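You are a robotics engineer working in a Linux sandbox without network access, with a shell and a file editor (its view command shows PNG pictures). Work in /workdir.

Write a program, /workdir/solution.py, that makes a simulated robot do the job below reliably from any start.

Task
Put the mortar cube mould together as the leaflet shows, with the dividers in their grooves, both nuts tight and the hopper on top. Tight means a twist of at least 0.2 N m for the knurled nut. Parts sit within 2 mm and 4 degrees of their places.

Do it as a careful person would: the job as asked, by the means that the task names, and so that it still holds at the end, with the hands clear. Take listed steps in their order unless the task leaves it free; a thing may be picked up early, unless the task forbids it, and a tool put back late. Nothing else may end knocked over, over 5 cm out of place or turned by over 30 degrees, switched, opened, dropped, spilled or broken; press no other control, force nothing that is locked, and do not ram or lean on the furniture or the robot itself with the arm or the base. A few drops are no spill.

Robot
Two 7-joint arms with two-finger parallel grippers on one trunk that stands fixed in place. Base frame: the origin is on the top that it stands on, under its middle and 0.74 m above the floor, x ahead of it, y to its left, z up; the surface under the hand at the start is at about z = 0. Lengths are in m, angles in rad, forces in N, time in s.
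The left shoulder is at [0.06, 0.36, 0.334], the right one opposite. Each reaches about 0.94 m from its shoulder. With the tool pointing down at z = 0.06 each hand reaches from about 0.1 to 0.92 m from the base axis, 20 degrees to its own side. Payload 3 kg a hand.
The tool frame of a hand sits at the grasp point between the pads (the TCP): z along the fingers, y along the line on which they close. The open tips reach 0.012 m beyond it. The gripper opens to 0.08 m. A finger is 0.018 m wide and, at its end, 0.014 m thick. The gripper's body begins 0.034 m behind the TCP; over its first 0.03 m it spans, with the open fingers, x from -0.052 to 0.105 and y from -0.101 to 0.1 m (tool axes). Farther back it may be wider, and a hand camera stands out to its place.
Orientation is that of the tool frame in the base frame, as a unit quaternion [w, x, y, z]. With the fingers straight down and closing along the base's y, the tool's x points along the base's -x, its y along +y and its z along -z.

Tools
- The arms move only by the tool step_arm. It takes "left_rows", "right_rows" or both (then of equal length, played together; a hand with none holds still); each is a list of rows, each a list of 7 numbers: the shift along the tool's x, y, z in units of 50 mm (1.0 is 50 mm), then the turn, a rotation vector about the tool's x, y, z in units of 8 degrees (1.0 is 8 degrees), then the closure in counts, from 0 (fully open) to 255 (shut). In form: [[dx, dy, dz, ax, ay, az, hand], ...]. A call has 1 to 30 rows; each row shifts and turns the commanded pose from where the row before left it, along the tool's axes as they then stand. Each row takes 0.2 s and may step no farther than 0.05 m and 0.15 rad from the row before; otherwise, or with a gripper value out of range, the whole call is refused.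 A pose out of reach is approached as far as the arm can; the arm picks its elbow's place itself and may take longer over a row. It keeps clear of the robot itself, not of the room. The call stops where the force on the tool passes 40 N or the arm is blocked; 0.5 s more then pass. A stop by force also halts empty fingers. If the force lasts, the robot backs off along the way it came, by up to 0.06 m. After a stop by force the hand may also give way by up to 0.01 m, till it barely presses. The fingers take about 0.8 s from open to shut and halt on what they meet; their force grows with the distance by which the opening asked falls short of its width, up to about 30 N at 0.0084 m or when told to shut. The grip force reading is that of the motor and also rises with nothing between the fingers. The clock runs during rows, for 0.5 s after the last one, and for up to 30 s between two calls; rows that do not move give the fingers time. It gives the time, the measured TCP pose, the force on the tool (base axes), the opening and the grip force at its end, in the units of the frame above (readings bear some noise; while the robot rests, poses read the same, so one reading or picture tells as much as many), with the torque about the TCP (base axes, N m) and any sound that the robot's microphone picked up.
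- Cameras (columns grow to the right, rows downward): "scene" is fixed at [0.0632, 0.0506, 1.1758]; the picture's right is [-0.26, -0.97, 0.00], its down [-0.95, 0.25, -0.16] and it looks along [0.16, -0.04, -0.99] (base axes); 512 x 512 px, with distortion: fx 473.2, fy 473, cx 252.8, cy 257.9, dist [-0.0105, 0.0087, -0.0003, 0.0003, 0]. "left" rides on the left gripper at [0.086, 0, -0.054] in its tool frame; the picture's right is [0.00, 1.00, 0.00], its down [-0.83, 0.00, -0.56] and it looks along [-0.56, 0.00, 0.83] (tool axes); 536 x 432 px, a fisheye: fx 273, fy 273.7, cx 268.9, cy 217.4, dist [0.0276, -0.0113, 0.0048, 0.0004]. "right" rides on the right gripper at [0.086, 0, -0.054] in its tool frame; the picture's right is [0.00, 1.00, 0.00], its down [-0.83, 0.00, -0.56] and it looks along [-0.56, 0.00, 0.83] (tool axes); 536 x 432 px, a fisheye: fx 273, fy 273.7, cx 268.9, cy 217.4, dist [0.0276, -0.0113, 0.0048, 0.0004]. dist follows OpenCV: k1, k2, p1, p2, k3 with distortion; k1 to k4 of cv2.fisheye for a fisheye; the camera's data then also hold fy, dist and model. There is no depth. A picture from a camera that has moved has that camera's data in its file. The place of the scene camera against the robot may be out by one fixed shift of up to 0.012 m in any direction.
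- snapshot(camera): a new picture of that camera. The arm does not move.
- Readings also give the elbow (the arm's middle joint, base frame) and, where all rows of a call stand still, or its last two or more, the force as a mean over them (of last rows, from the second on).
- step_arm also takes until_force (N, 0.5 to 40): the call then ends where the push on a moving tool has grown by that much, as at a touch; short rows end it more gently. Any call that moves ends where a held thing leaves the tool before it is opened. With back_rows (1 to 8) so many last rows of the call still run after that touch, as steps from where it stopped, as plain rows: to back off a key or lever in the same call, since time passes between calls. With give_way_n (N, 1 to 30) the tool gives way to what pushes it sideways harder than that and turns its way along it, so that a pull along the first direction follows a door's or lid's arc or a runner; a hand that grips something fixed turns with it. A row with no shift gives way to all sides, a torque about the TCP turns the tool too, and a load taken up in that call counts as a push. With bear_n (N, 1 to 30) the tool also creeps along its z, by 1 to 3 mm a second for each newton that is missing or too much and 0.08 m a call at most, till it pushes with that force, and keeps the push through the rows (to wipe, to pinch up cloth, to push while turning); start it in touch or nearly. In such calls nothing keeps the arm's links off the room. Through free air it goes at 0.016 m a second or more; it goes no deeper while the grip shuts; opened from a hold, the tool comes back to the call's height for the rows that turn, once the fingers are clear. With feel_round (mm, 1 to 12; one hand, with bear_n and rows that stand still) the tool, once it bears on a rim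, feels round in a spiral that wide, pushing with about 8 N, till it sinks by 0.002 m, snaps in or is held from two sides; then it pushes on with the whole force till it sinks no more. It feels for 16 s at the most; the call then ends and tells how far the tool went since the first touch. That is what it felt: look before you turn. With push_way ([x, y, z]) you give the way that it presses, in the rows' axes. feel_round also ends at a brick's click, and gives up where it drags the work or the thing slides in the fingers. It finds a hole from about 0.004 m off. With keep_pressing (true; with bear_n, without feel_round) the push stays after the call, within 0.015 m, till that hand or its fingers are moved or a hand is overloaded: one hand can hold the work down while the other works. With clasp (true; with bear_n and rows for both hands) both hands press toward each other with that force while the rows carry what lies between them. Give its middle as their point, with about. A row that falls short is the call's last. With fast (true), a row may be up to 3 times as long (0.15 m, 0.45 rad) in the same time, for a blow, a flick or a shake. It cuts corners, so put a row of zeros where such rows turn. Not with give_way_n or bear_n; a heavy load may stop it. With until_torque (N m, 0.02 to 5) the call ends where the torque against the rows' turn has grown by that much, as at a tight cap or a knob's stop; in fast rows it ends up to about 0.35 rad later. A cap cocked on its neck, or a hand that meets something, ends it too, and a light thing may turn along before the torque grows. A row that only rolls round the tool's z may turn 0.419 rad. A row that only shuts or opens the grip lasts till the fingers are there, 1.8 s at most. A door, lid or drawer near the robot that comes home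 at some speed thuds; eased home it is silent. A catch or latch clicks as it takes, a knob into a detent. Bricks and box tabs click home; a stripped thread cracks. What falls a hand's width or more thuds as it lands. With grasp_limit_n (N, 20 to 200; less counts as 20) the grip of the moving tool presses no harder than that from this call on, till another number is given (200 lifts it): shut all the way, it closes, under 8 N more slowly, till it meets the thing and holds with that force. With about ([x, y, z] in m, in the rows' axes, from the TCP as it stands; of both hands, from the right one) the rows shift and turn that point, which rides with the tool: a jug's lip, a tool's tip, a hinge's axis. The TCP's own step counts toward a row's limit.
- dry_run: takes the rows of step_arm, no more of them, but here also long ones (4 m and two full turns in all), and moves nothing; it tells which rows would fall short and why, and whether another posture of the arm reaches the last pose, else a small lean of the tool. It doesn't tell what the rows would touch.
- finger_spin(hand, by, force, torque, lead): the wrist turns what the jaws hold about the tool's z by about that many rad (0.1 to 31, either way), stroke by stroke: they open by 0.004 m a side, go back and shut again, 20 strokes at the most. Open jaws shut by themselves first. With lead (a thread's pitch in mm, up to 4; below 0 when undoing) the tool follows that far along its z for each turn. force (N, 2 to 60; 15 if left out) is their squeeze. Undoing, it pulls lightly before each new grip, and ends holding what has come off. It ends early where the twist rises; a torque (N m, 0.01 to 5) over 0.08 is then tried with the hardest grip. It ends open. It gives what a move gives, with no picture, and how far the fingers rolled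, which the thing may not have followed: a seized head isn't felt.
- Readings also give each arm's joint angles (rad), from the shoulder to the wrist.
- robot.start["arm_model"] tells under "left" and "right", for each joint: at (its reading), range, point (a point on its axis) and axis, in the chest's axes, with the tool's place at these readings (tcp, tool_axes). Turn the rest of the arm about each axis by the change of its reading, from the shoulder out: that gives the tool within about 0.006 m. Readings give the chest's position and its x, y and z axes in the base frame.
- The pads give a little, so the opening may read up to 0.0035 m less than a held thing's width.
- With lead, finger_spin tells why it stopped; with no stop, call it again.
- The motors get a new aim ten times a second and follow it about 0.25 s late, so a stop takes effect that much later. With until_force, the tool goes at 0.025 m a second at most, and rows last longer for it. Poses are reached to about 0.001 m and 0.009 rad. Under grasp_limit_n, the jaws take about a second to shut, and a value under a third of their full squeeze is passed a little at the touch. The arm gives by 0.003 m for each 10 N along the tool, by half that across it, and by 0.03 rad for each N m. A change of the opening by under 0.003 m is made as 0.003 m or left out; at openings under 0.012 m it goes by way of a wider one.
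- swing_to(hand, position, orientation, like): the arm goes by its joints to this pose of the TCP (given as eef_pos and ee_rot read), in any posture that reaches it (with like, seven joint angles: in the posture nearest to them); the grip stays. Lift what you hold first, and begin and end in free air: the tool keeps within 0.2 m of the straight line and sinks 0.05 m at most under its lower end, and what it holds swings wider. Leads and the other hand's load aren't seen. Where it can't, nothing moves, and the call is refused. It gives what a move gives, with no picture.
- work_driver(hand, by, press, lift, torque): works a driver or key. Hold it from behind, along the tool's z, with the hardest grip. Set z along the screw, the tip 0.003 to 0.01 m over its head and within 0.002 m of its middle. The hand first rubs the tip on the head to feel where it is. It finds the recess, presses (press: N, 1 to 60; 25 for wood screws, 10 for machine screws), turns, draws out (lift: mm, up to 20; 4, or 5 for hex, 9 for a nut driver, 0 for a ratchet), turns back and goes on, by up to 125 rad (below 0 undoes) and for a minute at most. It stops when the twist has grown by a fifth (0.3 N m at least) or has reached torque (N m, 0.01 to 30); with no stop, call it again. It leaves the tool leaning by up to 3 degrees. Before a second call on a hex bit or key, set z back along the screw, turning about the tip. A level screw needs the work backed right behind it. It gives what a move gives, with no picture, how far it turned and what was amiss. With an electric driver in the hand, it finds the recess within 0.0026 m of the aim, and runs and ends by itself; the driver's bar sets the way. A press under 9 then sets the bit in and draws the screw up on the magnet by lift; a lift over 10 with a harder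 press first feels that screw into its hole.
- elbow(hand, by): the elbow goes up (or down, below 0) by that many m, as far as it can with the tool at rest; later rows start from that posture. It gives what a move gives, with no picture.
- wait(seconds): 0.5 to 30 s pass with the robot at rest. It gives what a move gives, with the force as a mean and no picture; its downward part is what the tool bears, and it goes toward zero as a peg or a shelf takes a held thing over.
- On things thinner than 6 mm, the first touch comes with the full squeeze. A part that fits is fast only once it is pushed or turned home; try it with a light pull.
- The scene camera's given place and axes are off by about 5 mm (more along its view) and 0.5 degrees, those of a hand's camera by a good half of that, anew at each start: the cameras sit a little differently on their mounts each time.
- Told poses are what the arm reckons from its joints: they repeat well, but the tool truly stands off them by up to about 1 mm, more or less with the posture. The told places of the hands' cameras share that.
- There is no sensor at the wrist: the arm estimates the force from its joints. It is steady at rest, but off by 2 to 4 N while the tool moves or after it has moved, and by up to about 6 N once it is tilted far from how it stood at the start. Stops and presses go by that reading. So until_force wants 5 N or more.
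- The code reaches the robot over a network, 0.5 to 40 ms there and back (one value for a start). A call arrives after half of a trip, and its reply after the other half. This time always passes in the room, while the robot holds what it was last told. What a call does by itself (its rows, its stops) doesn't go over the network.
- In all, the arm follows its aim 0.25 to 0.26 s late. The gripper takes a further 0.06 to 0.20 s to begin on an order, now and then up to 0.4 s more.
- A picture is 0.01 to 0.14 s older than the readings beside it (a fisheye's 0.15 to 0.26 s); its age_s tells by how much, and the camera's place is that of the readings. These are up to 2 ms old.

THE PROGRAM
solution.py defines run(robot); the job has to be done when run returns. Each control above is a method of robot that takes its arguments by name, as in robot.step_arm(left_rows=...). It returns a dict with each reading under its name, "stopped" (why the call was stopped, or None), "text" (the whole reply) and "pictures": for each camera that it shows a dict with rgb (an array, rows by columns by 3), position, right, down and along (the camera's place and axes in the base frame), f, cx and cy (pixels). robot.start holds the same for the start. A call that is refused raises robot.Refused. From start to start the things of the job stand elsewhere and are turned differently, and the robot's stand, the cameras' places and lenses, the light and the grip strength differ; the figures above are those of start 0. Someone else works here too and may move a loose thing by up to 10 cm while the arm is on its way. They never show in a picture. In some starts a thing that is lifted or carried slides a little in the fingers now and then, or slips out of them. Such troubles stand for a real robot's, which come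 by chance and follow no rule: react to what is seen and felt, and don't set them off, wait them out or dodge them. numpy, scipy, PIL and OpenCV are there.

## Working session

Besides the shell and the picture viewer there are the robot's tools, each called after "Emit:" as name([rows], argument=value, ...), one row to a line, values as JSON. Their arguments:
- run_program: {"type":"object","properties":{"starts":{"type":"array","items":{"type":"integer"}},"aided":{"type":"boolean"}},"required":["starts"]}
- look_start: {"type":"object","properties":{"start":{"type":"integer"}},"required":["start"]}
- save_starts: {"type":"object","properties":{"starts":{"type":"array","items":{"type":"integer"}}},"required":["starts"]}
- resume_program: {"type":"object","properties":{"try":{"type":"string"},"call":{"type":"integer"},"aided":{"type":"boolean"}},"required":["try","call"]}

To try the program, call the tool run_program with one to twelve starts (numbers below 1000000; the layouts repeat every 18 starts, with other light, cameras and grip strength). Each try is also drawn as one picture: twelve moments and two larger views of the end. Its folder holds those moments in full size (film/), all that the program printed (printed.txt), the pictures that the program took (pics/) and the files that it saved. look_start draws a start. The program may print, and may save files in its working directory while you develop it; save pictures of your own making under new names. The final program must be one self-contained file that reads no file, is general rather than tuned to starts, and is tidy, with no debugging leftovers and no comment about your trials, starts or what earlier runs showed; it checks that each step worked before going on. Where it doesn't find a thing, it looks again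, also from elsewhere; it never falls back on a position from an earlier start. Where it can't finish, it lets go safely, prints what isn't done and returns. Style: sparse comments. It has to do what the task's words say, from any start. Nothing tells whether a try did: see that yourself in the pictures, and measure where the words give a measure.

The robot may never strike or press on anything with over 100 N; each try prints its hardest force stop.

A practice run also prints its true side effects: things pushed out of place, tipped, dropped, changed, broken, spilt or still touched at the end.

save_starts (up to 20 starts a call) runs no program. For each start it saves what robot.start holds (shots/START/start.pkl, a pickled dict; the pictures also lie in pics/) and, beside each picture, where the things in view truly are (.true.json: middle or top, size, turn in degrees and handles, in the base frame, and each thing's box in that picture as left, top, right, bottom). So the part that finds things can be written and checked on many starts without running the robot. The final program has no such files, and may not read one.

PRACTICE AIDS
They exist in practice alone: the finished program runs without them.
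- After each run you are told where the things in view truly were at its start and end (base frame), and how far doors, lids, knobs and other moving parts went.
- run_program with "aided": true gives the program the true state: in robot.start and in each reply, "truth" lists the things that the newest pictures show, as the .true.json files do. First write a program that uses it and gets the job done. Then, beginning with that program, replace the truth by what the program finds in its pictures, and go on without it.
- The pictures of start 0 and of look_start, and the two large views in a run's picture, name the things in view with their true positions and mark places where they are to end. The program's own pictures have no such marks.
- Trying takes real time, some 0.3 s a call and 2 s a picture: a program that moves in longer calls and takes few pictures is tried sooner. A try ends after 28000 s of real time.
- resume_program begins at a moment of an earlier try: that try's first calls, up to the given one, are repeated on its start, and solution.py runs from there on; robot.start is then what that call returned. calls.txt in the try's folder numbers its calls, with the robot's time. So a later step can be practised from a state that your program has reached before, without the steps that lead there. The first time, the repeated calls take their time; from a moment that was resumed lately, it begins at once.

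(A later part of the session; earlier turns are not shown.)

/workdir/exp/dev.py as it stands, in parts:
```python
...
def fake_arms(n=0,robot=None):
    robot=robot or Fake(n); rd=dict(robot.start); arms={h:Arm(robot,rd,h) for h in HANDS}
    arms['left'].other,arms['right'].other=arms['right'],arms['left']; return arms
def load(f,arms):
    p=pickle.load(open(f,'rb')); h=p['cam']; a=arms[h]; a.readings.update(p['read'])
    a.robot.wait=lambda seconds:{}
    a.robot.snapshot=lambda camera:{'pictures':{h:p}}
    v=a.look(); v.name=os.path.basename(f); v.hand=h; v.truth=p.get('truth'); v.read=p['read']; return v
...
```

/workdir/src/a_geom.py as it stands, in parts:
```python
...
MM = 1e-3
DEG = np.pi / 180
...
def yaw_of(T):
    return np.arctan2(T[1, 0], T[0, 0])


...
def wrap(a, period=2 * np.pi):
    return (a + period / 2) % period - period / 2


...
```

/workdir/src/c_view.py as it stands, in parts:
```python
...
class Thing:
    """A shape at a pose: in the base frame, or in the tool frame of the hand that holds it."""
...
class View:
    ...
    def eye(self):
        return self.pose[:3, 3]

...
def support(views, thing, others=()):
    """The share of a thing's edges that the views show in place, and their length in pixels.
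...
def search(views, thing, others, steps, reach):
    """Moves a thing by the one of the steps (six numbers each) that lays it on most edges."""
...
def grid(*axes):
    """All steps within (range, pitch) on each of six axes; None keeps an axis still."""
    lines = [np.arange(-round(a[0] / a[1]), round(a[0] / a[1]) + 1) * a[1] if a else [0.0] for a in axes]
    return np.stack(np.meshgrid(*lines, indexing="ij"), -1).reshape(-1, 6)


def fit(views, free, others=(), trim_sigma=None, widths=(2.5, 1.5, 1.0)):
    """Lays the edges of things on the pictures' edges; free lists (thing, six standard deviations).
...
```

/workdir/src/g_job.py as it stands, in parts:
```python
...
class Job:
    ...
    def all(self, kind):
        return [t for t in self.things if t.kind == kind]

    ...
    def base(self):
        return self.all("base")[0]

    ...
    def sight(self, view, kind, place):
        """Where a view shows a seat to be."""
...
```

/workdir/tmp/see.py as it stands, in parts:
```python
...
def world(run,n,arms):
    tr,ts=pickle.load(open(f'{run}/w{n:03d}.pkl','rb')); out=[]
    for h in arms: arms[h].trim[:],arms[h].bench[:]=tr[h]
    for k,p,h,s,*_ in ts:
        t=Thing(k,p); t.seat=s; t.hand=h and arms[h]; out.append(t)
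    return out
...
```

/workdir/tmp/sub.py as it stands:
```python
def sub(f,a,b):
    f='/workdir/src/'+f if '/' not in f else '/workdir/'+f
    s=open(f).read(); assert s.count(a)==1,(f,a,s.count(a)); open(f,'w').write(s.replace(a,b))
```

```bash
cd /workdir; cat src/f_plan.py; cat exp/rec.py exp/rec2.py exp/res.py
```

```text
# ---------------------------------------------------------------- where and how to take hold

class Grasp:
    """A tool pose in a part's frame. Fingers that close askew turn the part square to them."""

    def __init__(self, cost, width, rest, x, y, tips, yaw, pitch, skew=0):
        a, s = pitch * DEG, skew * DEG
        z = tips + 12 * np.cos(a) + 9 * abs(np.sin(a))
        self.cost, self.width, self.skew = cost + (pitch / 22) ** 2 + abs(skew) / 8, width * MM, skew
        self.pose, self.held = (inv(rest) @ flat(x * MM, y * MM, z * MM, turn) @ DOWN @ pitched(a)
                                for turn in (yaw * DEG + s, yaw * DEG))
        self.jaws = (width / np.cos(s) + 18 * abs(np.tan(s)) + np.array([21, 11])) * MM


def along(*offsets):
    return [((x / 36) ** 2, x, 0, yaw) for x in {*offsets, *(-x for x in offsets)} for yaw in (0, 180)]


def by_cost(items):
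    return sorted(items, key=lambda item: item.cost)


class Part:
    """How a kind of part is gripped and put in, in mm and degrees; mouth is the height at which it first touches.

    Grasps that are not steady enough to fit the part serve to fetch it out to a better place."""

    def __init__(self, kind, width, tips, mouth, places, pitches, more_places=(), twins=(0, 180), skews=(0,)):
        self.kind, self.mouth = kind, mouth * MM
        self.twins = [flat(0, 0, 0, yaw * DEG) for yaw in twins]
        self.grasps = by_cost(Grasp(cost, width, np.eye(4), x, y, tips, yaw, pitch)
                              for (cost, x, y, yaw), pitch in itertools.product(places, pitches))
        self.fetches = by_cost(Grasp(cost, width, np.eye(4), x, y, tips, yaw, pitch, skew) for (cost, x, y, yaw), pitch, skew
                               in itertools.product([*places, *more_places], (0, 10, -10, 20, -20, 32, -32, 45), skews))

    def righting(self, pose):
        """Grasps for a part that is not upright, each with a way to stand it down that brings it nearer to that."""
        rest, shape = resting(self.kind, pose), SHAPES[self.kind]
        size = np.ptp(apply(rest, shape.extent()[0]), axis=0) / MM
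        goals = [(0, 0), (90, 8), (-90, 8)] + [(180, 0)] * (self.kind in REVERSIBLE)
        options = []
        for yaw, pitch in itertools.product((0, 90, 180, 270), (0, 15, -15, 28, -28, 38, -38, 45, -45, 52, 62)):
            length, width = size[[1, 0]] if yaw % 180 else size[:2]
            for offset in {0, *(side * max(length / 2 - inset, 0) for side in (1, -1) for inset in (6, 14, 24))}:
                x, y = (0, offset) if yaw % 180 else (offset, 0)
                for tips in {max(1.5, size[2] - depth) for depth in (12, 20, 30)} if width < 56 else ():
                    grasp = Grasp((offset / 80) ** 2 + tips / 30, width, rest, x, y, tips, yaw, pitch)
                    for turn, cost in goals:
                        goal = resting(self.kind, pitched(turn * DEG))
                        tools = np.array([rest, goal]) @ grasp.pose
                        gain = cost == 0 or abs(rest[2, 0]) < 0.5
                        if gain and tools[1, 2, 2] < -0.45 and lowest(hand_boxes(grasp.jaws[0]), tools).min() > MM:
                            options.append((grasp.cost + cost + 4 * (1 + tools[1, 2, 2]), grasp, goal))
        return sorted(options, key=lambda option: option[0])


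ROUND = range(0, 360, 45)
SKEWS = (0, 25, -25, 45, -45)
PARTS = {part.kind: part for part in (
    Part("middle wall", 14, 22, STUD_TOP - PLATE, along(0, 24, 46), (0, 10, -10, 20, 32), along(64, 84, 98), skews=SKEWS),
    Part("side wall", 14, 20, DOWEL_TOP - PLATE, along(0, 24, 46), (0, 10, -10, 20, 32), along(64, 84, 98), (0,), SKEWS),
    Part("divider", 7.7, 24, WALL_HEIGHT, along(0), (0, 10, -10, 20, -20, 32, 42), along(12)),
    Part("clamp bar", 20, 9.8, STUD_TOP - PLATE - WALL_HEIGHT, along(0, 25), (0, 10, 20, 32), along(42, 58), skews=SKEWS),
    Part("nut", 26.4, 2.5, 11, [(0, 0, 0, yaw) for yaw in ROUND], (0, 20, 32), twins=ROUND),
    Part("hopper", 3, 14, 28, [(0, 0, y, yaw) for y in (48.5, -48.5) for yaw in (0, 180)], (0, 10, 20, -10)))}
HOVER = 0.085
ROUND_NUT = 0.042
NUT_PROUD = 0.006
EXITS = [[(0, 0, HOVER)]] + [[(0, 0, 0.045), (x, y, 0.05), (x, y, HOVER)]
                             for x, y in ((0.06, 0), (0.045, 0.045), (0.045, -0.045), (0, 0.06), (0, -0.06))]


def seat(x, y, z, yaw=0):
    return flat(x * MM, y * MM, z * MM, yaw * DEG)


TOP = PLATE + WALL_HEIGHT
STEPS = [("middle wall", [seat(0, 0, PLATE)]),
         ("side wall", [seat(0, DOWEL_Y, PLATE, 180), seat(0, -DOWEL_Y, PLATE)]),
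         ("divider", [seat(x, DOWEL_Y / 2, PLATE, 90) for x in GROOVES]),
         ("divider", [seat(x, -DOWEL_Y / 2, PLATE, 90) for x in GROOVES]),
         ("clamp bar", [seat(x, 0, TOP - 8, 90) for x in (STUD_X, -STUD_X)]),
         ("nut", [seat(x, 0, TOP + 10) for x in (STUD_X, -STUD_X)]),
         ("hopper", [seat(0, 0, TOP - 7)])]


class Reach:
    """How an arm gets to a grasp on a part and away again: the cost, the opening, the way and the posture at its end.

    A part is put down straight from rise above; it is taken up by the first exit that is free."""

    def __init__(self, room, kind, pose, grasp, rise=None):
        self.cost, self.opening, self.way, self.q = np.inf, None, None, None
        self.tool = tool = pose @ (grasp.held if rise else grasp.pose)
        load, openings = (kind, inv(grasp.held)), grasp.width + np.array([21, 11]) * MM if rise else grasp.jaws
        if not 0.1 < np.linalg.norm(tool[:2, 3] - room.arm.chain.shoulder[:2]) < 0.93:
            return
        if room.hand_gap(tool[None], openings[-1])[0] < 0 or not np.isfinite(room.posture([tool], load)[0]):
            return
        turning = np.array([between(pose @ grasp.held, tool, s) for s in np.linspace(0, 1, 6)])
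        if grasp.skew and np.diff(np.minimum(room.load_gap(turning, load), 0.003)).min() < -MM / 2:
            return
        own = Obstacles()
        own.add(SHAPES[kind].bounds(), pose, 0.001)
        for k, way in enumerate([[(0, 0, rise)]] if rise else EXITS):
            path = [tool] + [shifted(tool, step) for step in way]
            tools = np.array([between(A, B, s) for A, B in zip(path, path[1:]) for s in np.linspace(0, 1, 5)])
            carried = room.load_gap(tools, load)
            if not rise and carried.min() < min(carried[0] - MM, 0):
                continue
            gaps = [min(room.hand_gap(tools, jaws).min(), own.to_boxes(HAND, tools).min() + 0.004) for jaws in openings]
            costs = [0.3 * i + 150 * max(0.006 - gap, 0) if gap > 0 else np.inf for i, gap in enumerate(gaps)]
            if np.isfinite(min(costs)):
                strain, self.q = room.posture(path, load, room.arm.q)
                if self.q is not None:
                    self.cost = min(costs) + strain + (k > 0) + room.arm.misgiving(tool)
                    self.opening, self.way = openings[np.argmin(costs)], way
                    return


class Sweep:
    """How far the open hand has to turn back round a nut, and the stroke that it can then make."""

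    def __init__(self, room, tool, q, most=3.9):
        self.room, self.tool, self.q = room, tool, q
        ahead = self.free(-1, most)
        self.back = self.free(1, most - ahead)
        self.stroke = ahead + self.back

    def free(self, way, most):
        q, chain = self.q, self.room.arm.chain
        for angle in np.arange(0.15, most + 0.01, 0.15):
            T = spun(self.tool, way * angle)
            q, ok = chain.follow(q, T)
            stuck = not ok[0] or chain.slack(q)[0, 6] < min(0.3, chain.slack(self.q)[6]) or self.room.strain(q)[0] > 4
            if stuck or self.room.hand_gap(T[None], ROUND_NUT)[0] < 0:
                return angle - 0.15
        return most


class Plan:
    """Which arm takes which thing how, and to which seat or else to which place on the bench."""

    def __init__(self, cost, arm, thing, grasp, pick, put, seat=None, place=None):
        self.cost, self.arm, self.thing, self.grasp = cost, arm, thing, grasp
        self.pick, self.put, self.seat, self.place = pick, put, seat, place


class Planner:
    """Chooses what to do next for one step of the leaflet."""

    def __init__(self, job, kind, seats):
        self.job, self.kind, self.part = job, kind, PARTS[kind]
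        self.seats = [place @ twin for place in seats for twin in self.part.twins]
        loose = [t for t in job.all(kind) if t.seat is None]
        self.loose = [t for t in loose if t.hand] or [t for t in loose if t.astray][:1] or loose
        self.rooms = {(arm, thing): job.room(arm, thing) for arm in job.arms for thing in self.loose}
        self.puts = {}

    def put(self, arm, thing, grasp):
        """The best seat for a grasp, and the reach for it."""
        if (arm, grasp) not in self.puts:
            reaches = [Reach(self.rooms[arm, thing], self.kind, self.job.base.pose @ place, grasp, self.part.mouth + 0.035)
                       for place in self.seats]
            self.puts[arm, grasp] = min(zip(self.seats, reaches), key=lambda pair: pair[1].cost)
        return self.puts[arm, grasp]

    def direct(self, things, pose=None, limit=np.inf):
        best = None
        for grasp, thing, arm in itertools.product(self.part.grasps, things, self.job.arms):
            if grasp.cost + 0.3 > limit:
                break
            if (arm, grasp) in self.puts and grasp.cost + self.puts[arm, grasp][1].cost > limit:
                continue
            pick = Reach(self.rooms[arm, thing], self.kind, thing.pose if pose is None else pose, grasp)
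            if grasp.cost + pick.cost < limit:
                place, put = self.put(arm, thing, grasp)
                if grasp.cost + pick.cost + put.cost < limit:
                    limit = grasp.cost + pick.cost + put.cost
                    best = Plan(limit, arm, thing, grasp, pick, put, seat=place)
        return best

    def places(self, arm, thing, grasp, goal, near):
        """Free places on the bench, roomy and near ones first, where a grasp can stand the thing as goal says."""
        room = self.rooms[arm, thing]
        spots = np.array([flat(x, y, 0, yaw * DEG) for x in np.arange(0.16, 0.6, 0.04)
                          for y in np.arange(-0.64, 0.65, 0.04) for yaw in ROUND])
        tall = np.sort(apply(goal, SHAPES[self.kind].extent()), axis=1) * (1, 1, 3)
        spots = spots[room.all.to_boxes(tall, spots) > 0.022]
        spots = spots[room.hand_gap(spots @ goal @ grasp.held, grasp.width + 0.02) > 0]
        xy = spots[:, :2, 3]
        cramped = sum(np.maximum(0.3 - np.linalg.norm(xy - (0.04, y), axis=1), 0) for y in (-0.36, 0, 0.36))
        turned = 1 - (spots @ goal @ grasp.held)[:, :3, 1] @ near[:3, 1]
        for place in spots[np.argsort(6 * cramped + np.linalg.norm(xy - near[:2, 3], axis=1) + 0.07 * turned)][:300] @ goal:
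            put = Reach(room, self.kind, place, grasp, 0.06)
            if put.cost < 2.5:
                yield place, put

    def fetch(self, limit):
        """A plan that takes a part to a place from where it can be fitted, or that helps to right it."""
        picks = []
        for thing in self.loose:
            options = ([(grasp.cost / 2, grasp, np.eye(4)) for grasp in self.part.fetches] if tilt_of(thing.pose) < 0.7
                       else self.part.righting(thing.pose))
            for (cost, grasp, goal), arm in itertools.product(options, self.job.arms):
                if cost + 3 > limit or picks and cost > min(p[0] for p in picks) + 1:
                    break
                pick = Reach(self.rooms[arm, thing], self.kind, thing.pose, grasp)
                if cost + pick.cost + 3 < limit:
                    picks.append((cost + pick.cost, arm, thing, grasp, goal, pick))
        for cost, arm, thing, grasp, goal, pick in sorted(picks, key=lambda p: p[0])[:4]:
            for tries, (place, put) in enumerate(itertools.islice(self.places(arm, thing, grasp, goal, pick.tool), 12)):
                if goal[2, 2] < 0.5 or self.direct([thing], place, min(limit - cost, 3 + tries ** 2 / 6)):
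                    return Plan(cost, arm, thing, grasp, pick, put, place=place)
        return None

    def onward(self, thing, to_seat):
        """A plan for a thing that is in the hand, as it lies there."""
        arm, grasp = thing.hand, copy.copy(self.part.grasps[0])
        grasp.held, grasp.width = inv(thing.pose), arm.opening
        if to_seat:
            place, put = self.put(arm, thing, grasp)
            if put.cost < 12:
                return Plan(put.cost, arm, thing, grasp, None, put, seat=place)
        for goal in (np.eye(4), resting(self.kind, arm.pose @ thing.pose)):
            for place, put in self.places(arm, thing, grasp, goal, arm.pose) if (goal @ grasp.held)[2, 2] < -0.4 else ():
                return Plan(put.cost, arm, thing, grasp, None, put, place=place)
        return None

    def best(self):
        if self.loose[0].hand:
            return self.onward(self.loose[0], not self.loose[0].astray)
        plan = self.direct([t for t in self.loose if tilt_of(t.pose) < 0.1])
        if plan and plan.cost < 7:
            return plan
        return self.fetch(plan.cost - 1 if plan else np.inf) or plan


# dev recorder: saves every snapshot with readings, logs every call
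import pickle as _pk, time as _tm, traceback as _tb
np.set_printoptions(suppress=True, linewidth=200, precision=2)
_call = Arm.call
_count = [0]; _calls = [0]
def _log(*a): print(*a,file=open('log.txt','a'))
def _v(x,d=1): return '['+' '.join(f'{v:.{d}f}' for v in x)+']'
def _six(T): return _v(T[:3,3]*1e3)+_v(rotvec(T)/DEG)
def _logged(self, name, **kw):
    _calls[0]+=1
    try:
        r = _call(self, name, **kw)
    except Trouble as e:
        _log(f'!! REFUSED {name} {e}'); raise
    if name == 'snapshot':
        c = kw['camera']; p = dict(r['pictures'][c]); p['cam'] = c; p['truth'] = r.get('truth')
        p['read'] = {k: v for k, v in self.readings.items() if k not in ('pictures', 'truth', 'text', 'arm_model', 'scene', 'left', 'right')}
        _pk.dump(p, open(f's{_count[0]:03d}.pkl', 'wb')); line = f'snap s{_count[0]:03d} {c}'; _count[0] += 1
    elif 't' in r:
        h = self.hand
        opts = ' '.join(f'{k}={v:.3g}' if isinstance(v,float) else f'{k}={v}' for k, v in kw.items() if not k.endswith('_rows') and k not in ('position', 'orientation', 'like', 'hand'))
        line = f"c{_calls[0]} {r['t']:.0f}s {name} {h[0]} n={len(kw.get(h + '_rows', []))} {opts} p={_v(np.array(r[h + '_eef_pos']) * 1e3)} F={_v(r[h + '_wrist_force'])} Tz={r[h+'_torque'][2]} w={r[h + '_gripper_width']}"
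        if 'like' in kw: line += f" J={_v(r[h + '_joint angles'], 2)} dq={np.abs(np.array(kw['like']) - r[h + '_joint angles']).max():.2f}"
        extra = [l for l in r['text'].split('\n') if not l.startswith(('t:', 'left_', 'right_', 'chest', 'left joints', 'right joints'))]
        if extra: line += ' | ' + ' / '.join(extra).replace("the force on the tool changed by as much as was asked; the commanded pose now lies on the row's line, as far along as the tool got","touch")
    else:
        line = f"{name} {r['text']}"
    _log(line)
    return r
Arm.call = _logged

def _wrap(cls,name,after):
    f=getattr(cls,name)
    def g(self,*a,**k):
        t0=_tm.process_time()
        try: r=f(self,*a,**k)
        except Trouble as e:
            after(self,repr(e),_tm.process_time()-t0,*a); raise
        after(self,r,_tm.process_time()-t0,*a); return r
    setattr(cls,name,g)
_job=[None]; _grasp=[np.eye(4)]
def _state(job): return ({a.hand:(a.trim.copy(),a.bench.copy()) for a in job.arms},[(t.kind,t.pose,t.hand and t.hand.hand,t.seat,t.astray,t.tight) for t in job.things])
def _restore(job,f):
    tr,ts=_pk.load(open(f,'rb')); job.things=[]; job.floor=0.0
    for a in job.arms: a.trim[:],a.bench[:]=tr[a.hand]
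    for k,p,h,s,*more in ts:
        t=Thing(k,p); t.seat=s; job.things.append(t)
        if more: t.astray,t.tight=more
        if h: t.hand=job.arms[HANDS.index(h)]; t.hand.held=t; t.hand.closure=255
def _save(): _pk.dump(_state(_job[0]),open(f'c{_calls[0]}.pkl','wb'))
_init=Job.__init__
def _i(self,robot): _init(self,robot); _job[0]=self
Job.__init__=_i
_look=Arm.look
def _lk(self):
    _pk.dump(_state(_job[0]),open(f'w{_count[0]:03d}.pkl','wb')); return _look(self)
Arm.look=_lk
def _sv(job,r,dt):
    _pk.dump(_state(job),open('survey.pkl','wb'))
    for a in job.arms: _log('# trim',a.hand,_six(a.trim))
    _log('# things',len(job.things),f'cpu {dt:.0f}')
_wrap(Job,'survey',_sv)
def _pl(pl,p,dt):
    _save()
    if p: _grasp[0]=g=p.grasp.held
    _log(f'## c{_calls[0]} plan',pl.kind,p and f"{p.arm.hand} {p.cost:.1f} from {_v(p.thing.xy*1e3,0)} grasp {_v(g[:2,3]*1e3,0)} pitch {np.arcsin(g[2,0])/DEG:.0f} skew {p.grasp.skew} "+('seat '+_v(p.seat[:2,3]*1e3,0) if p.seat is not None else 'to '+_six(p.place)),f'cpu {dt:.0f}')
_wrap(Planner,'best',_pl)
_wrap(Job,'confirm',lambda job,r,dt,v,t:_log('# confirm',t.kind,r or '',_six(t.pose),_v(support([v],t,job.things),2)))
_feel=feel
def feel(v,t,o):
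    r=_feel(v,t,o); _log('# feel',t.kind,_six(t.pose@_grasp[0]),f'{r:.2f}'); return r
_wrap(Job,'sight',lambda job,r,dt,v,k,p:_log('# sight',_v(job.seen[0],2),_six(job.seen[1]),r if isinstance(r,str) else 'seat off '+_six(inv(job.seen[1]@p)@r)))
_wrap(Job,'line_up',lambda job,r,dt,p:_log('# part in seat frame',r if isinstance(r,str) else _six(inv(r@p.thing.pose)@p.arm.pose@p.thing.pose)))
_wrap(Job,'check_seat',lambda job,r,dt,v,t:_log('## seated',t.kind,r or '',_v(job.off[0][:3]*1e3),_v(job.off[0][3:]/DEG),_v(job.off[1],2)))
_wrap(Job,'level',lambda job,r,dt,v,t:_log('# level',r if isinstance(r,str) else f'{r*1e3:.1f}',_v(support([v],t,job.things),2)))
_wrap(Job,'tighten',lambda job,r,dt,t:(_save(),_log(f'## c{_calls[0]} tighten',r,f'cpu {dt:.0f}')))
_recover=Job.recover
def _rc(job,e):
    _save(); _log(f'## c{_calls[0]} TROUBLE',repr(e)); return _recover(job,e)
Job.recover=_rc
_run=run
def _guard(f,*a):
    try: f(*a)
    except Exception as e:
        _log('!! '+_tb.format_exc()); print('FAILED',repr(e))
    _save(); _log(f'## c{_calls[0]} end')
def run(robot): _guard(_run,robot)
_wrap(Job,'stroke',lambda job,r,dt,a,n,t,by:_log('# stroke %.1f twist'%by,r if isinstance(r,str) else '%.2f'%r))
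_wrap(Job,'find_label',lambda job,r,dt:_log('## label',r,getattr(job,'label','-'),'base yaw %.0f'%(yaw_of(job.base.pose)/DEG),'grooves',np.array(job.grooves).round().tolist()))

def run(robot):
    job=Job(robot); _restore(job,'/workdir/runs/RESUME.pkl'); _guard(job.assemble)
```

```bash
cd /workdir; ls runs/016_start53 | head -8; ls runs/016_start53 | wc -l; du -sh runs; df -h . | tail -1; cat exp/dev.py; cat tmp/see.py; cat tmp/sub.py
```

```text
c129.pkl
c159.pkl
c188.pkl
c220.pkl
c253.pkl
c282.pkl
c313.pkl
c347.pkl
356
2.1G	runs
/dev/vda        252G  3.5G   78G   5% /
import pickle,glob,sys,os,time
def _src(*fs):
    for f in fs: exec(compile(open('/workdir/'+f).read(),f,'exec'),globals())
_src(*[f[len('/workdir/'):] for f in sorted(glob.glob('/workdir/src/*.py'))])
np.set_printoptions(suppress=True,linewidth=200,precision=2)
def tool_of(rd,h):
    q=rd[h+'_ee_rot']; return frame(rd[h+'_eef_pos'],Rotation.from_quat([*q[1:],q[0]]).as_matrix())
class Fake:
    class Refused(Exception): pass
    def __init__(s,n=0): s.start=pickle.load(open(f'/workdir/shots/{n%18}/start.pkl','rb'))
def fake_arms(n=0,robot=None):
    robot=robot or Fake(n); rd=dict(robot.start); arms={h:Arm(robot,rd,h) for h in HANDS}
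    arms['left'].other,arms['right'].other=arms['right'],arms['left']; return arms
def load(f,arms):
    p=pickle.load(open(f,'rb')); h=p['cam']; a=arms[h]; a.readings.update(p['read'])
    a.robot.wait=lambda seconds:{}
    a.robot.snapshot=lambda camera:{'pictures':{h:p}}
    v=a.look(); v.name=os.path.basename(f); v.hand=h; v.truth=p.get('truth'); v.read=p['read']; return v
def overlay(v,things,sc=2,crop=None,others=None):
    im=v.rgb.astype(np.uint8)[...,::-1].copy(); im[v.free==0]//=2
    im=cv2.resize(im,None,fx=sc,fy=sc,interpolation=cv2.INTER_CUBIC)
    for t in things:
        e=Edges(v,t,others or things,2.5)
        if not len(e): continue
        at,hh=e.peaks(); ok=((np.abs(at)<1)&(hh>1.3*EDGE_FLOOR)).any(1)
        for uv,o in zip(e.uv,ok):
            cv2.circle(im,tuple(np.rint(((uv+.5)*sc-.5)*4).astype(int)),2 if sc<2 else 3,(0,255,0) if o else (255,0,255),-1,cv2.LINE_AA,2)
    if crop: im=im[int(crop[1]*sc):int(crop[3]*sc),int(crop[0]*sc):int(crop[2]*sc)]
    return im[::-1,::-1] if v.fisheye else im
def sheet(ims,cols,out='/workdir/tmp/m.png'):
    H=max(i.shape[0] for i in ims);W=max(i.shape[1] for i in ims)
    ims=[cv2.copyMakeBorder(np.ascontiguousarray(i),0,H-i.shape[0],0,W-i.shape[1],0) for i in ims]
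    while len(ims)%cols: ims.append(np.zeros_like(ims[0]))
    cv2.imwrite(out,np.vstack([np.hstack(ims[r:r+cols]) for r in range(0,len(ims),cols)]))
import json
KIND={'mould base':'base','mould middle wall':'middle wall','mould side wall':'side wall','mould divider':'divider','clamp bar':'clamp bar','filling hopper':'hopper','knurled nut':'nut'}
def things_from(lst):
    out={}
    for t in lst:
        k=KIND[t['name']]; yaw=t['yaw']+(90 if k in('divider','clamp bar') else 0)
        out[(k,tuple(t['centre']))]=Thing(k,flat(*t['centre'][:2],t['foot_top_z'][0],yaw*DEG))
    return list(out.values())
def truth_of(n):
    return things_from([t for c in ('scene','left','right') for t in json.load(open(f'/workdir/shots/{n%18}/pics/000_{c}.true.json'))['things']])
def rundir(n): return f'/workdir/runs/00{5 if n<6 else 6}_start{n}'
def views_of(n):
    arms=fake_arms(n); return [load(f,arms) for f in sorted(glob.glob(rundir(n)+'/s*.pkl'))]
# see.py run scale cols n n n ... : snapshots with the world model laid over
exec(open('/workdir/exp/dev.py').read())
def world(run,n,arms):
    tr,ts=pickle.load(open(f'{run}/w{n:03d}.pkl','rb')); out=[]
    for h in arms: arms[h].trim[:],arms[h].bench[:]=tr[h]
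    for k,p,h,s,*_ in ts:
        t=Thing(k,p); t.seat=s; t.hand=h and arms[h]; out.append(t)
    return out
if __name__=='__main__':
    run=glob.glob('/workdir/runs/'+sys.argv[1])[0]; arms=fake_arms(int(run.split('start')[1])); ims=[]
    for n in map(int,sys.argv[4:]):
        things=world(run,n,arms); v=load(f'{run}/s{n:03d}.pkl',arms)
        ims.append(overlay(v,[t for t in things if not t.hand or t.hand.hand==v.hand],float(sys.argv[2])))
    sheet(ims,int(sys.argv[3]))
def sub(f,a,b):
    f='/workdir/src/'+f if '/' not in f else '/workdir/'+f
    s=open(f).read(); assert s.count(a)==1,(f,a,s.count(a)); open(f,'w').write(s.replace(a,b))
```

```bash
cd /workdir; sed 's/ \/ stops so far.*//; s/ | stops so far.*//; s/stops so far.*//' runs/016_start53/log.txt > tmp/l53.txt; grep -n "^##" tmp/l53.txt | tail -22 | cut -c1-200
```

```text
446:## seated divider  [-0.4 0.3 -0.0] [-0.1 0.0 0.0] [0.98 166.99]
447:## c313 plan divider right 1.0 from [426 -436] grasp [0 0] pitch 0 skew 0 seat [-72 -27] cpu 1
496:## seated divider  [-0.0 0.6 0.0] [0.5 0.1 0.5] [0.97 216.62]
497:## c347 plan divider right 1.1 from [418 -398] grasp [0 0] pitch 0 skew 0 seat [-24 -27] cpu 1
542:## seated divider  [0.0 0.3 0.1] [0.4 -0.0 0.3] [0.68 223.11]
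543:## c377 plan divider right 0.2 from [410 -361] grasp [0 0] pitch 0 skew 0 seat [24 -27] cpu 0
561:## c390 TROUBLE Missing('the divider slipped out of the fingers')
583:## c411 plan divider right 0.2 from [411 -361] grasp [0 0] pitch 0 skew 0 seat [24 -27] cpu 0
627:## seated divider  [-0.5 0.9 -0.0] [0.5 0.1 -0.0] [0.92 198.46]
628:## c440 plan clamp bar right 0.9 from [537 134] grasp [0 0] pitch 0 skew 0 seat [-98 0] cpu 2
673:## seated clamp bar  [0.3 0.1 0.0] [0.1 -0.0 -0.1] [0.96 560.06]
674:## c470 plan clamp bar left 1.6 from [227 -272] grasp [25 0] pitch 0 skew 0 seat [98 0] cpu 1
723:## seated clamp bar  [-0.1 0.2 0.0] [0.0 -0.0 0.1] [0.98 494.42]
724:## c504 plan nut left 0.0 from [217 -198] grasp [0 0] pitch 0 skew 0 seat [-98 0] cpu 0
768:## seated nut  [0.0 -0.2 0.1] [0.0 0.1 0.0] [0.80 266.83]
854:## c592 tighten Missing('the nut is not on its stud') cpu 2
855:## c592 TROUBLE Missing('the nut is not on its stud')
872:## c608 plan nut right 0.6 from [534 -144] grasp [0 0] pitch 0 skew 0 seat [-98 0] cpu 1
881:## c615 TROUBLE Missing('the nut is not where it was')
899:## c632 plan nut right 1.6 from [523 -208] grasp [0 0] pitch 20 skew 0 seat [98 0] cpu 1
905:## c636 TROUBLE Missing('the nut is not where it was')
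943:## c653 end
```

```bash
cd /workdir; sed -n 752,856p tmp/l53.txt | grep -v "^snap\| wait " | cut -c1-220
```

```text
# feel nut [-0.9 0.5 -0.3][0.0 0.1 0.0] 0.71
# sight [0.84 4568.45] [409.8 -160.1 0.3][0.0 -0.1 -79.1] seat off [0.0 0.0 0.0][0.0 0.0 0.0]
# part in seat frame [0.4 0.2 21.0][0.1 -0.1 -0.4]
c525 637s step_arm l n=1 until_force=9 p=[390.6 -64.3 93.6] F=[-0.9 -1.2 1.1] Tz=0.14 w=0.0256
# feel nut [-0.4 0.5 -0.1][0.0 0.1 0.0] 0.71
# sight [0.85 4376.65] [409.6 -160.1 0.0][-0.1 -0.1 -79.1] seat off [0.0 0.0 0.0][0.0 0.0 0.0]
# part in seat frame [-0.2 0.1 14.6][0.2 -0.2 -0.3]
c528 640s step_arm l n=4 until_force=7 p=[390.8 -64.8 85.8] F=[1.0 -4.4 -0.2] Tz=0.08 w=0.0256 | stopped in row 4 (left hand): touch
c529 641s step_arm l n=1 until_force=12 p=[390.7 -64.8 85.8] F=[0.3 -2.9 7.9] Tz=0.08 w=0.0256
c530 642s step_arm l n=1  p=[390.8 -64.8 85.8] F=[0.2 -3.2 1.9] Tz=0.09 w=0.0477
c531 643s step_arm l n=2  p=[390.5 -64.0 125.7] F=[0.1 -1.8 1.2] Tz=0.1 w=0.0477
# sight [0.84 4925.42] [409.4 -160.3 -0.1][0.0 0.0 -79.1] seat off [0.0 0.0 0.0][0.0 0.0 0.0]
## seated nut  [0.0 -0.2 0.1] [0.0 0.1 0.0] [0.80 266.83]
c534 646s swing_to l n=0  p=[390.4 -64.1 130.9] F=[0.8 -2.1 0.3] Tz=0.05 w=0.0477 J=[0.92 0.29 -0.01 2.27 0.01 0.58 1.09] dq=0.01
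c535 647s step_arm l n=1  p=[391.0 -64.3 131.4] F=[0.5 -1.4 0.8] Tz=-0.01 w=0.0416
# sight [0.85 4473.12] [409.7 -160.6 0.1][-0.0 -0.1 -79.1] seat off [0.0 0.0 0.0][0.0 0.0 0.0]
# level 71.1 [0.72 258.28]
c538 650s step_arm l n=2 until_force=9 p=[390.6 -64.5 86.5] F=[-1.0 0.3 3.3] Tz=0.07 w=0.0416
# sight [0.87 4682.59] [409.5 -160.4 0.1][-0.0 -0.0 -79.2] seat off [0.0 0.0 0.0][0.0 0.0 0.0]
# level 71.1 [0.72 328.92]
c541 652s step_arm l n=3  p=[390.6 -64.5 86.6] F=[-0.9 0.4 3.5] Tz=0.06 w=0.0416
c542 654s step_arm l n=1  p=[390.7 -64.8 86.6] F=[-0.5 -0.8 3.6] Tz=0.03 w=0.0256
c543 660s step_arm l n=28 until_torque=0.8 p=[391.1 -64.9 86.0] F=[0.1 0.0 4.7] Tz=0.16 w=0.0256
c544 661s step_arm l n=3  p=[391.1 -64.9 86.0] F=[-1.7 2.1 4.9] Tz=0.09 w=0.0256
c545 662s step_arm l n=1  p=[391.0 -65.0 84.8] F=[-0.8 0.2 2.3] Tz=0.07 w=0.0416
# stroke 3.9 twist 0.02
# sight [0.75 4118.51] [409.3 -160.8 0.0][-0.2 0.1 -79.0] seat off [0.0 0.0 0.0][0.0 0.0 0.0]
# level 70.6 [0.72 330.53]
c548 668s step_arm l n=23  p=[390.5 -64.2 84.9] F=[-0.7 -1.4 0.9] Tz=-0.01 w=0.0416
c549 670s step_arm l n=1  p=[390.5 -64.3 84.9] F=[-1.1 -1.7 0.9] Tz=0.02 w=0.0262
c550 676s step_arm l n=28 until_torque=0.8 p=[390.9 -65.2 84.1] F=[-2.3 -1.9 3.2] Tz=0.02 w=0.0262
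c551 677s step_arm l n=3  p=[390.9 -65.1 84.1] F=[-1.0 -2.2 3.7] Tz=0.06 w=0.0262
c552 678s step_arm l n=1  p=[391.0 -64.4 83.9] F=[1.0 0.0 0.4] Tz=0.04 w=0.0424
# stroke 3.9 twist 0.02
# sight [0.74 4140.85] [409.0 -160.8 0.1][-0.1 0.3 -78.9] seat off [0.0 0.0 0.0][0.0 0.0 0.0]
# level 69.9 [0.61 332.56]
c555 685s step_arm l n=29  p=[390.7 -64.4 84.0] F=[0.8 -2.2 3.6] Tz=0.17 w=0.0424
c556 686s step_arm l n=1  p=[390.8 -64.4 83.9] F=[1.2 -1.9 3.7] Tz=0.18 w=0.0258
c557 693s step_arm l n=28 until_torque=0.8 p=[390.7 -65.1 83.2] F=[-0.9 -0.6 3.5] Tz=0.01 w=0.0258
c558 694s step_arm l n=3  p=[390.7 -65.1 83.2] F=[-2.2 -0.4 4.5] Tz=-0.04 w=0.0258
c559 695s step_arm l n=1  p=[390.7 -65.1 82.0] F=[-2.2 -1.5 1.3] Tz=-0.02 w=0.0418
# stroke 3.9 twist -0.02
# sight [0.73 4183.55] [408.8 -160.5 0.1][-0.1 0.3 -78.9] seat off [0.0 0.0 0.0][0.0 0.0 0.0]
# level 69.4 [0.58 332.37]
c562 702s step_arm l n=29  p=[391.0 -64.8 82.2] F=[-0.2 -1.3 -1.3] Tz=0.11 w=0.0418
c563 704s step_arm l n=1  p=[390.9 -64.9 82.3] F=[-1.0 -2.0 -1.3] Tz=0.13 w=0.0262
c564 710s step_arm l n=28 until_torque=0.8 p=[390.8 -64.6 81.7] F=[1.0 -0.7 4.1] Tz=0.01 w=0.0262
c565 711s step_arm l n=3  p=[390.8 -64.6 81.7] F=[0.4 0.4 4.2] Tz=0.07 w=0.0262
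c566 712s step_arm l n=1  p=[390.6 -64.5 80.4] F=[0.2 -0.4 1.9] Tz=0.16 w=0.0424
# stroke 3.9 twist -0.09
# sight [0.73 4147.79] [409.0 -160.7 0.1][-0.2 0.4 -78.9] seat off [0.0 0.0 0.0][0.0 0.0 0.0]
# level 68.7 [0.66 334.78]
c569 719s step_arm l n=29  p=[390.5 -64.5 80.5] F=[-0.9 0.3 0.5] Tz=0.15 w=0.0424
c570 721s step_arm l n=1  p=[390.5 -64.5 80.4] F=[-1.1 0.3 0.5] Tz=0.13 w=0.026
c571 727s step_arm l n=28 until_torque=0.8 p=[390.9 -65.0 79.9] F=[-2.1 0.0 2.3] Tz=-0.11 w=0.026
c572 728s step_arm l n=3  p=[390.9 -65.0 79.9] F=[-2.5 0.6 4.5] Tz=-0.06 w=0.026
c573 729s step_arm l n=1  p=[390.6 -64.7 79.3] F=[-2.4 -0.6 1.4] Tz=-0.09 w=0.042
# stroke 3.9 twist 0.03
# sight [0.77 4147.29] [409.0 -160.6 -0.1][-0.2 0.4 -78.9] seat off [0.0 0.0 0.0][0.0 0.0 0.0]
# level 67.8 [0.60 334.40]
c576 737s step_arm l n=29  p=[390.8 -64.8 79.5] F=[-0.4 0.0 0.7] Tz=0.1 w=0.042
c577 738s step_arm l n=1  p=[390.9 -64.7 79.5] F=[-0.1 0.5 0.8] Tz=0.08 w=0.026
c578 744s step_arm l n=28 until_torque=0.8 p=[390.6 -64.4 78.8] F=[-1.6 0.8 2.1] Tz=0.14 w=0.026
c579 745s step_arm l n=3  p=[390.6 -64.4 78.8] F=[0.3 0.7 4.0] Tz=0.11 w=0.026
c580 746s step_arm l n=1  p=[390.9 -64.5 77.8] F=[0.6 -0.3 1.3] Tz=0.15 w=0.0422
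# stroke 3.9 twist -0.04
# sight [0.73 4082.83] [409.0 -160.8 0.1][-0.2 0.3 -78.9] seat off [0.0 0.0 0.0][0.0 0.0 0.0]
# level 67.4 [0.64 335.36]
c583 753s step_arm l n=29  p=[390.7 -64.9 78.2] F=[1.6 -0.7 1.0] Tz=0.06 w=0.0422
c584 754s step_arm l n=1  p=[390.8 -64.5 78.1] F=[1.4 -1.6 0.7] Tz=0.05 w=0.027
c585 761s step_arm l n=28 until_torque=0.8 p=[390.9 -64.9 77.5] F=[2.4 1.1 4.0] Tz=0.1 w=0.027
c586 762s step_arm l n=3  p=[390.9 -64.9 77.5] F=[2.9 -0.4 3.8] Tz=0.17 w=0.027
c587 763s step_arm l n=1  p=[390.9 -64.8 77.2] F=[3.8 -1.5 3.2] Tz=0.06 w=0.0418
# stroke 3.9 twist 0.11
# sight [0.77 4113.26] [409.0 -160.7 0.1][-0.1 0.3 -78.9] seat off [0.0 0.0 0.0][0.0 0.0 0.0]
# level 66.8 [0.84 334.64]
c590 770s step_arm l n=29  p=[379.8 -68.0 78.0] F=[-25.1 -4.2 7.8] Tz=-0.52 w=0.0448
c591 771s step_arm l n=1  p=[385.8 -58.8 77.5] F=[-1.4 -1.1 1.7] Tz=-0.01 w=0.0
c592 773s step_arm l n=1  p=[385.8 -58.7 77.5] F=[-0.6 -2.2 1.1] Tz=0.02 w=0.042
# stroke 3.9 twist Missing('the nut is not on its stud')
## c592 tighten Missing('the nut is not on its stud') cpu 2
## c592 TROUBLE Missing('the nut is not on its stud')
c593 774s step_arm l n=2  p=[385.0 -58.9 126.7] F=[1.1 -0.1 0.9] Tz=0.07 w=0.042
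```

```bash
cd /workdir; export OMP_NUM_THREADS=1
python - <<'E'
exec(open('tmp/sub.py').read())
sub('exp/rec.py',"if not l.startswith(('t:',","if not l.startswith(('stops so far','t:',")
E
cat > tmp/cl.py <<'E'
import sys; a=sys.argv; __name__='x'
exec(open('/workdir/tmp/see.py').read())
import re
for s in a[1:]:
    run=glob.glob('/workdir/runs/'+s)[0]; arms=fake_arms(int(run.split('start')[1]))
    L=open(run+'/log.txt').read().split('\n'); last=None; print(s); tw=''
    for l in L:
        if l.startswith('snap'): last=int(l[6:9])
        if l.startswith('# stroke'): tw=l[9:]
        if l.startswith('# level'):
            things=world(run,last,arms); v=load(f'{run}/s{last:03d}.pkl',arms)
            job=Job.__new__(Job); job.things=things
            try: job.sight(v,None,np.eye(4))
            except Exception as e: print(e); continue
            out=[]
            for t in job.all('clamp bar'):
                c=Thing(t.kind,job.seen[1]@t.seat); oth=[o for o in things if o is not t]
                search([v],c,oth,grid(None,None,None,None,None,(10*DEG,.3*DEG)),40)
                fit([v],[(c,np.array([.3*MM,.3*MM,0,0,0,2*DEG]))],oth)
                out.append('%5.1f(%.2f)'%(wrap(yaw_of(c.pose)-yaw_of(job.seen[1]@t.seat))/DEG,support([v],c,oth)[0]))
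            try: lv=float(l.split()[2])
            except: continue
            if lv<67: print(last,tw,'|',l[2:30],*out,'base yaw %.1f'%(yaw_of(job.base.pose)/DEG))
E
python tmp/cl.py 016_start36 016_start48 016_start49 2>&1 | cut -c1-150
```

```text
016_start36
145 3.9 twist 0.07 | level 66.8 [0.73 339.71]  -0.0(0.91)   0.0(0.00) base yaw 82.7
146 3.9 twist 0.00 | level 66.7 [0.73 336.21]  -0.0(0.92)   0.0(0.00) base yaw 82.8
147 3.9 twist -0.03 | level 66.3 [0.71 333.39]   0.0(0.91)   0.0(0.00) base yaw 82.8
148 3.9 twist -0.06 | level 65.7 [0.80 336.52]  -0.1(0.94)   0.0(0.00) base yaw 82.8
149 3.9 twist -0.03 | level 65.5 [0.69 336.94]  -0.0(0.91)   0.0(0.00) base yaw 82.8
150 3.9 twist 0.06 | level 65.7 [0.66 337.25]  -0.1(0.89)   0.0(0.00) base yaw 82.8
151 3.9 twist 0.04 | level 65.8 [0.75 337.39]  -0.1(0.95)   0.0(0.00) base yaw 82.7
169 3.9 twist 0.02 | level 66.6 [0.77 330.08]   0.0(0.00)   0.5(0.59) base yaw 82.8
170 3.9 twist 0.08 | level 66.2 [0.79 331.06]   0.0(0.00)   0.7(0.67) base yaw 82.8
171 3.9 twist 0.14 | level 65.5 [0.83 336.06]   0.0(0.00)   0.5(0.61) base yaw 82.8
172 3.9 twist 0.38 | level 65.6 [0.79 335.44]   0.0(0.00)   0.7(0.57) base yaw 82.8
016_start48
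145 3.9 twist 0.02 | level 66.6 [0.67 336.02]   0.0(0.98)   0.0(0.00) base yaw -86.2
146 3.9 twist 0.02 | level 64.8 [0.70 313.24]  -8.7(0.29)   0.0(0.00) base yaw -86.4
147 3.9 twist -0.02 | level 64.5 [0.76 287.28]  -9.7(0.64)   0.0(0.00) base yaw -86.6
148 3.9 twist 0.26 | level 64.1 [0.73 292.87]  -9.5(0.64)   0.0(0.00) base yaw -86.7
165 3.9 twist -0.01 | level 66.4 [0.53 349.31]  -3.2(0.51)  -0.0(0.90) base yaw -87.0
166 3.9 twist 0.19 | level 66.8 [0.63 353.10]   0.0(0.00)  -5.3(0.64) base yaw -86.9
167 3.9 twist 0.01 | level 65.6 [0.62 341.50]  -3.5(0.43)  -4.9(0.90) base yaw -86.9
168 3.9 twist 0.01 | level 65.0 [0.65 340.08]  -3.4(0.58)  -5.1(0.94) base yaw -86.9
169 3.9 twist 0.06 | level 64.8 [0.56 354.36]  -4.6(0.82)  -4.9(0.87) base yaw -87.1
170 3.9 twist 0.15 | level 65.0 [0.52 354.55]  -4.5(0.81)  -5.0(0.85) base yaw -87.1
016_start49
148 3.9 twist 0.02 | level 66.3 [0.59 349.14]   0.0(0.00)  -8.8(0.48) base yaw -177.4
149 3.9 twist 0.01 | level 66.2 [0.71 346.38]  -2.7(0.53)  -8.4(0.40) base yaw -177.8
150 3.9 twist 0.01 | level 65.6 [0.81 346.69]  -1.8(0.79)  -8.5(0.38) base yaw -177.9
151 3.9 twist 0.38 | level 65.1 [0.63 360.16]  -0.8(0.98)  -8.2(0.40) base yaw -178.0
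152 0.6 twist 0.17 | level 65.3 [0.73 361.73]  -1.6(1.00)  -8.1(0.93) base yaw -177.9
153 3.9 twist 0.63 | level 65.2 [0.66 356.76]  -1.0(0.89)  -8.0(0.66) base yaw -178.0
170 3.9 twist -0.04 | level 66.6 [0.67 349.53]  -0.1(0.51) -10.4(0.96) base yaw -177.7
171 3.9 twist 0.07 | level 66.6 [0.76 351.54]   6.3(0.98)  -8.5(0.78) base yaw -177.6
172 3.9 twist 0.03 | level 66.3 [0.75 337.80]   6.4(0.45)  -9.9(1.00) base yaw -177.6
173 3.9 twist -0.04 | level 65.8 [0.76 340.56]   6.3(0.41) -10.6(0.69) base yaw -177.6
174 3.9 twist 0.09 | level 65.2 [0.78 335.63]   6.3(0.46) -10.6(0.68) base yaw -177.6
175 3.9 twist 0.37 | level 65.3 [0.76 346.43]   6.2(0.50) -10.4(0.68) base yaw -177.6
```

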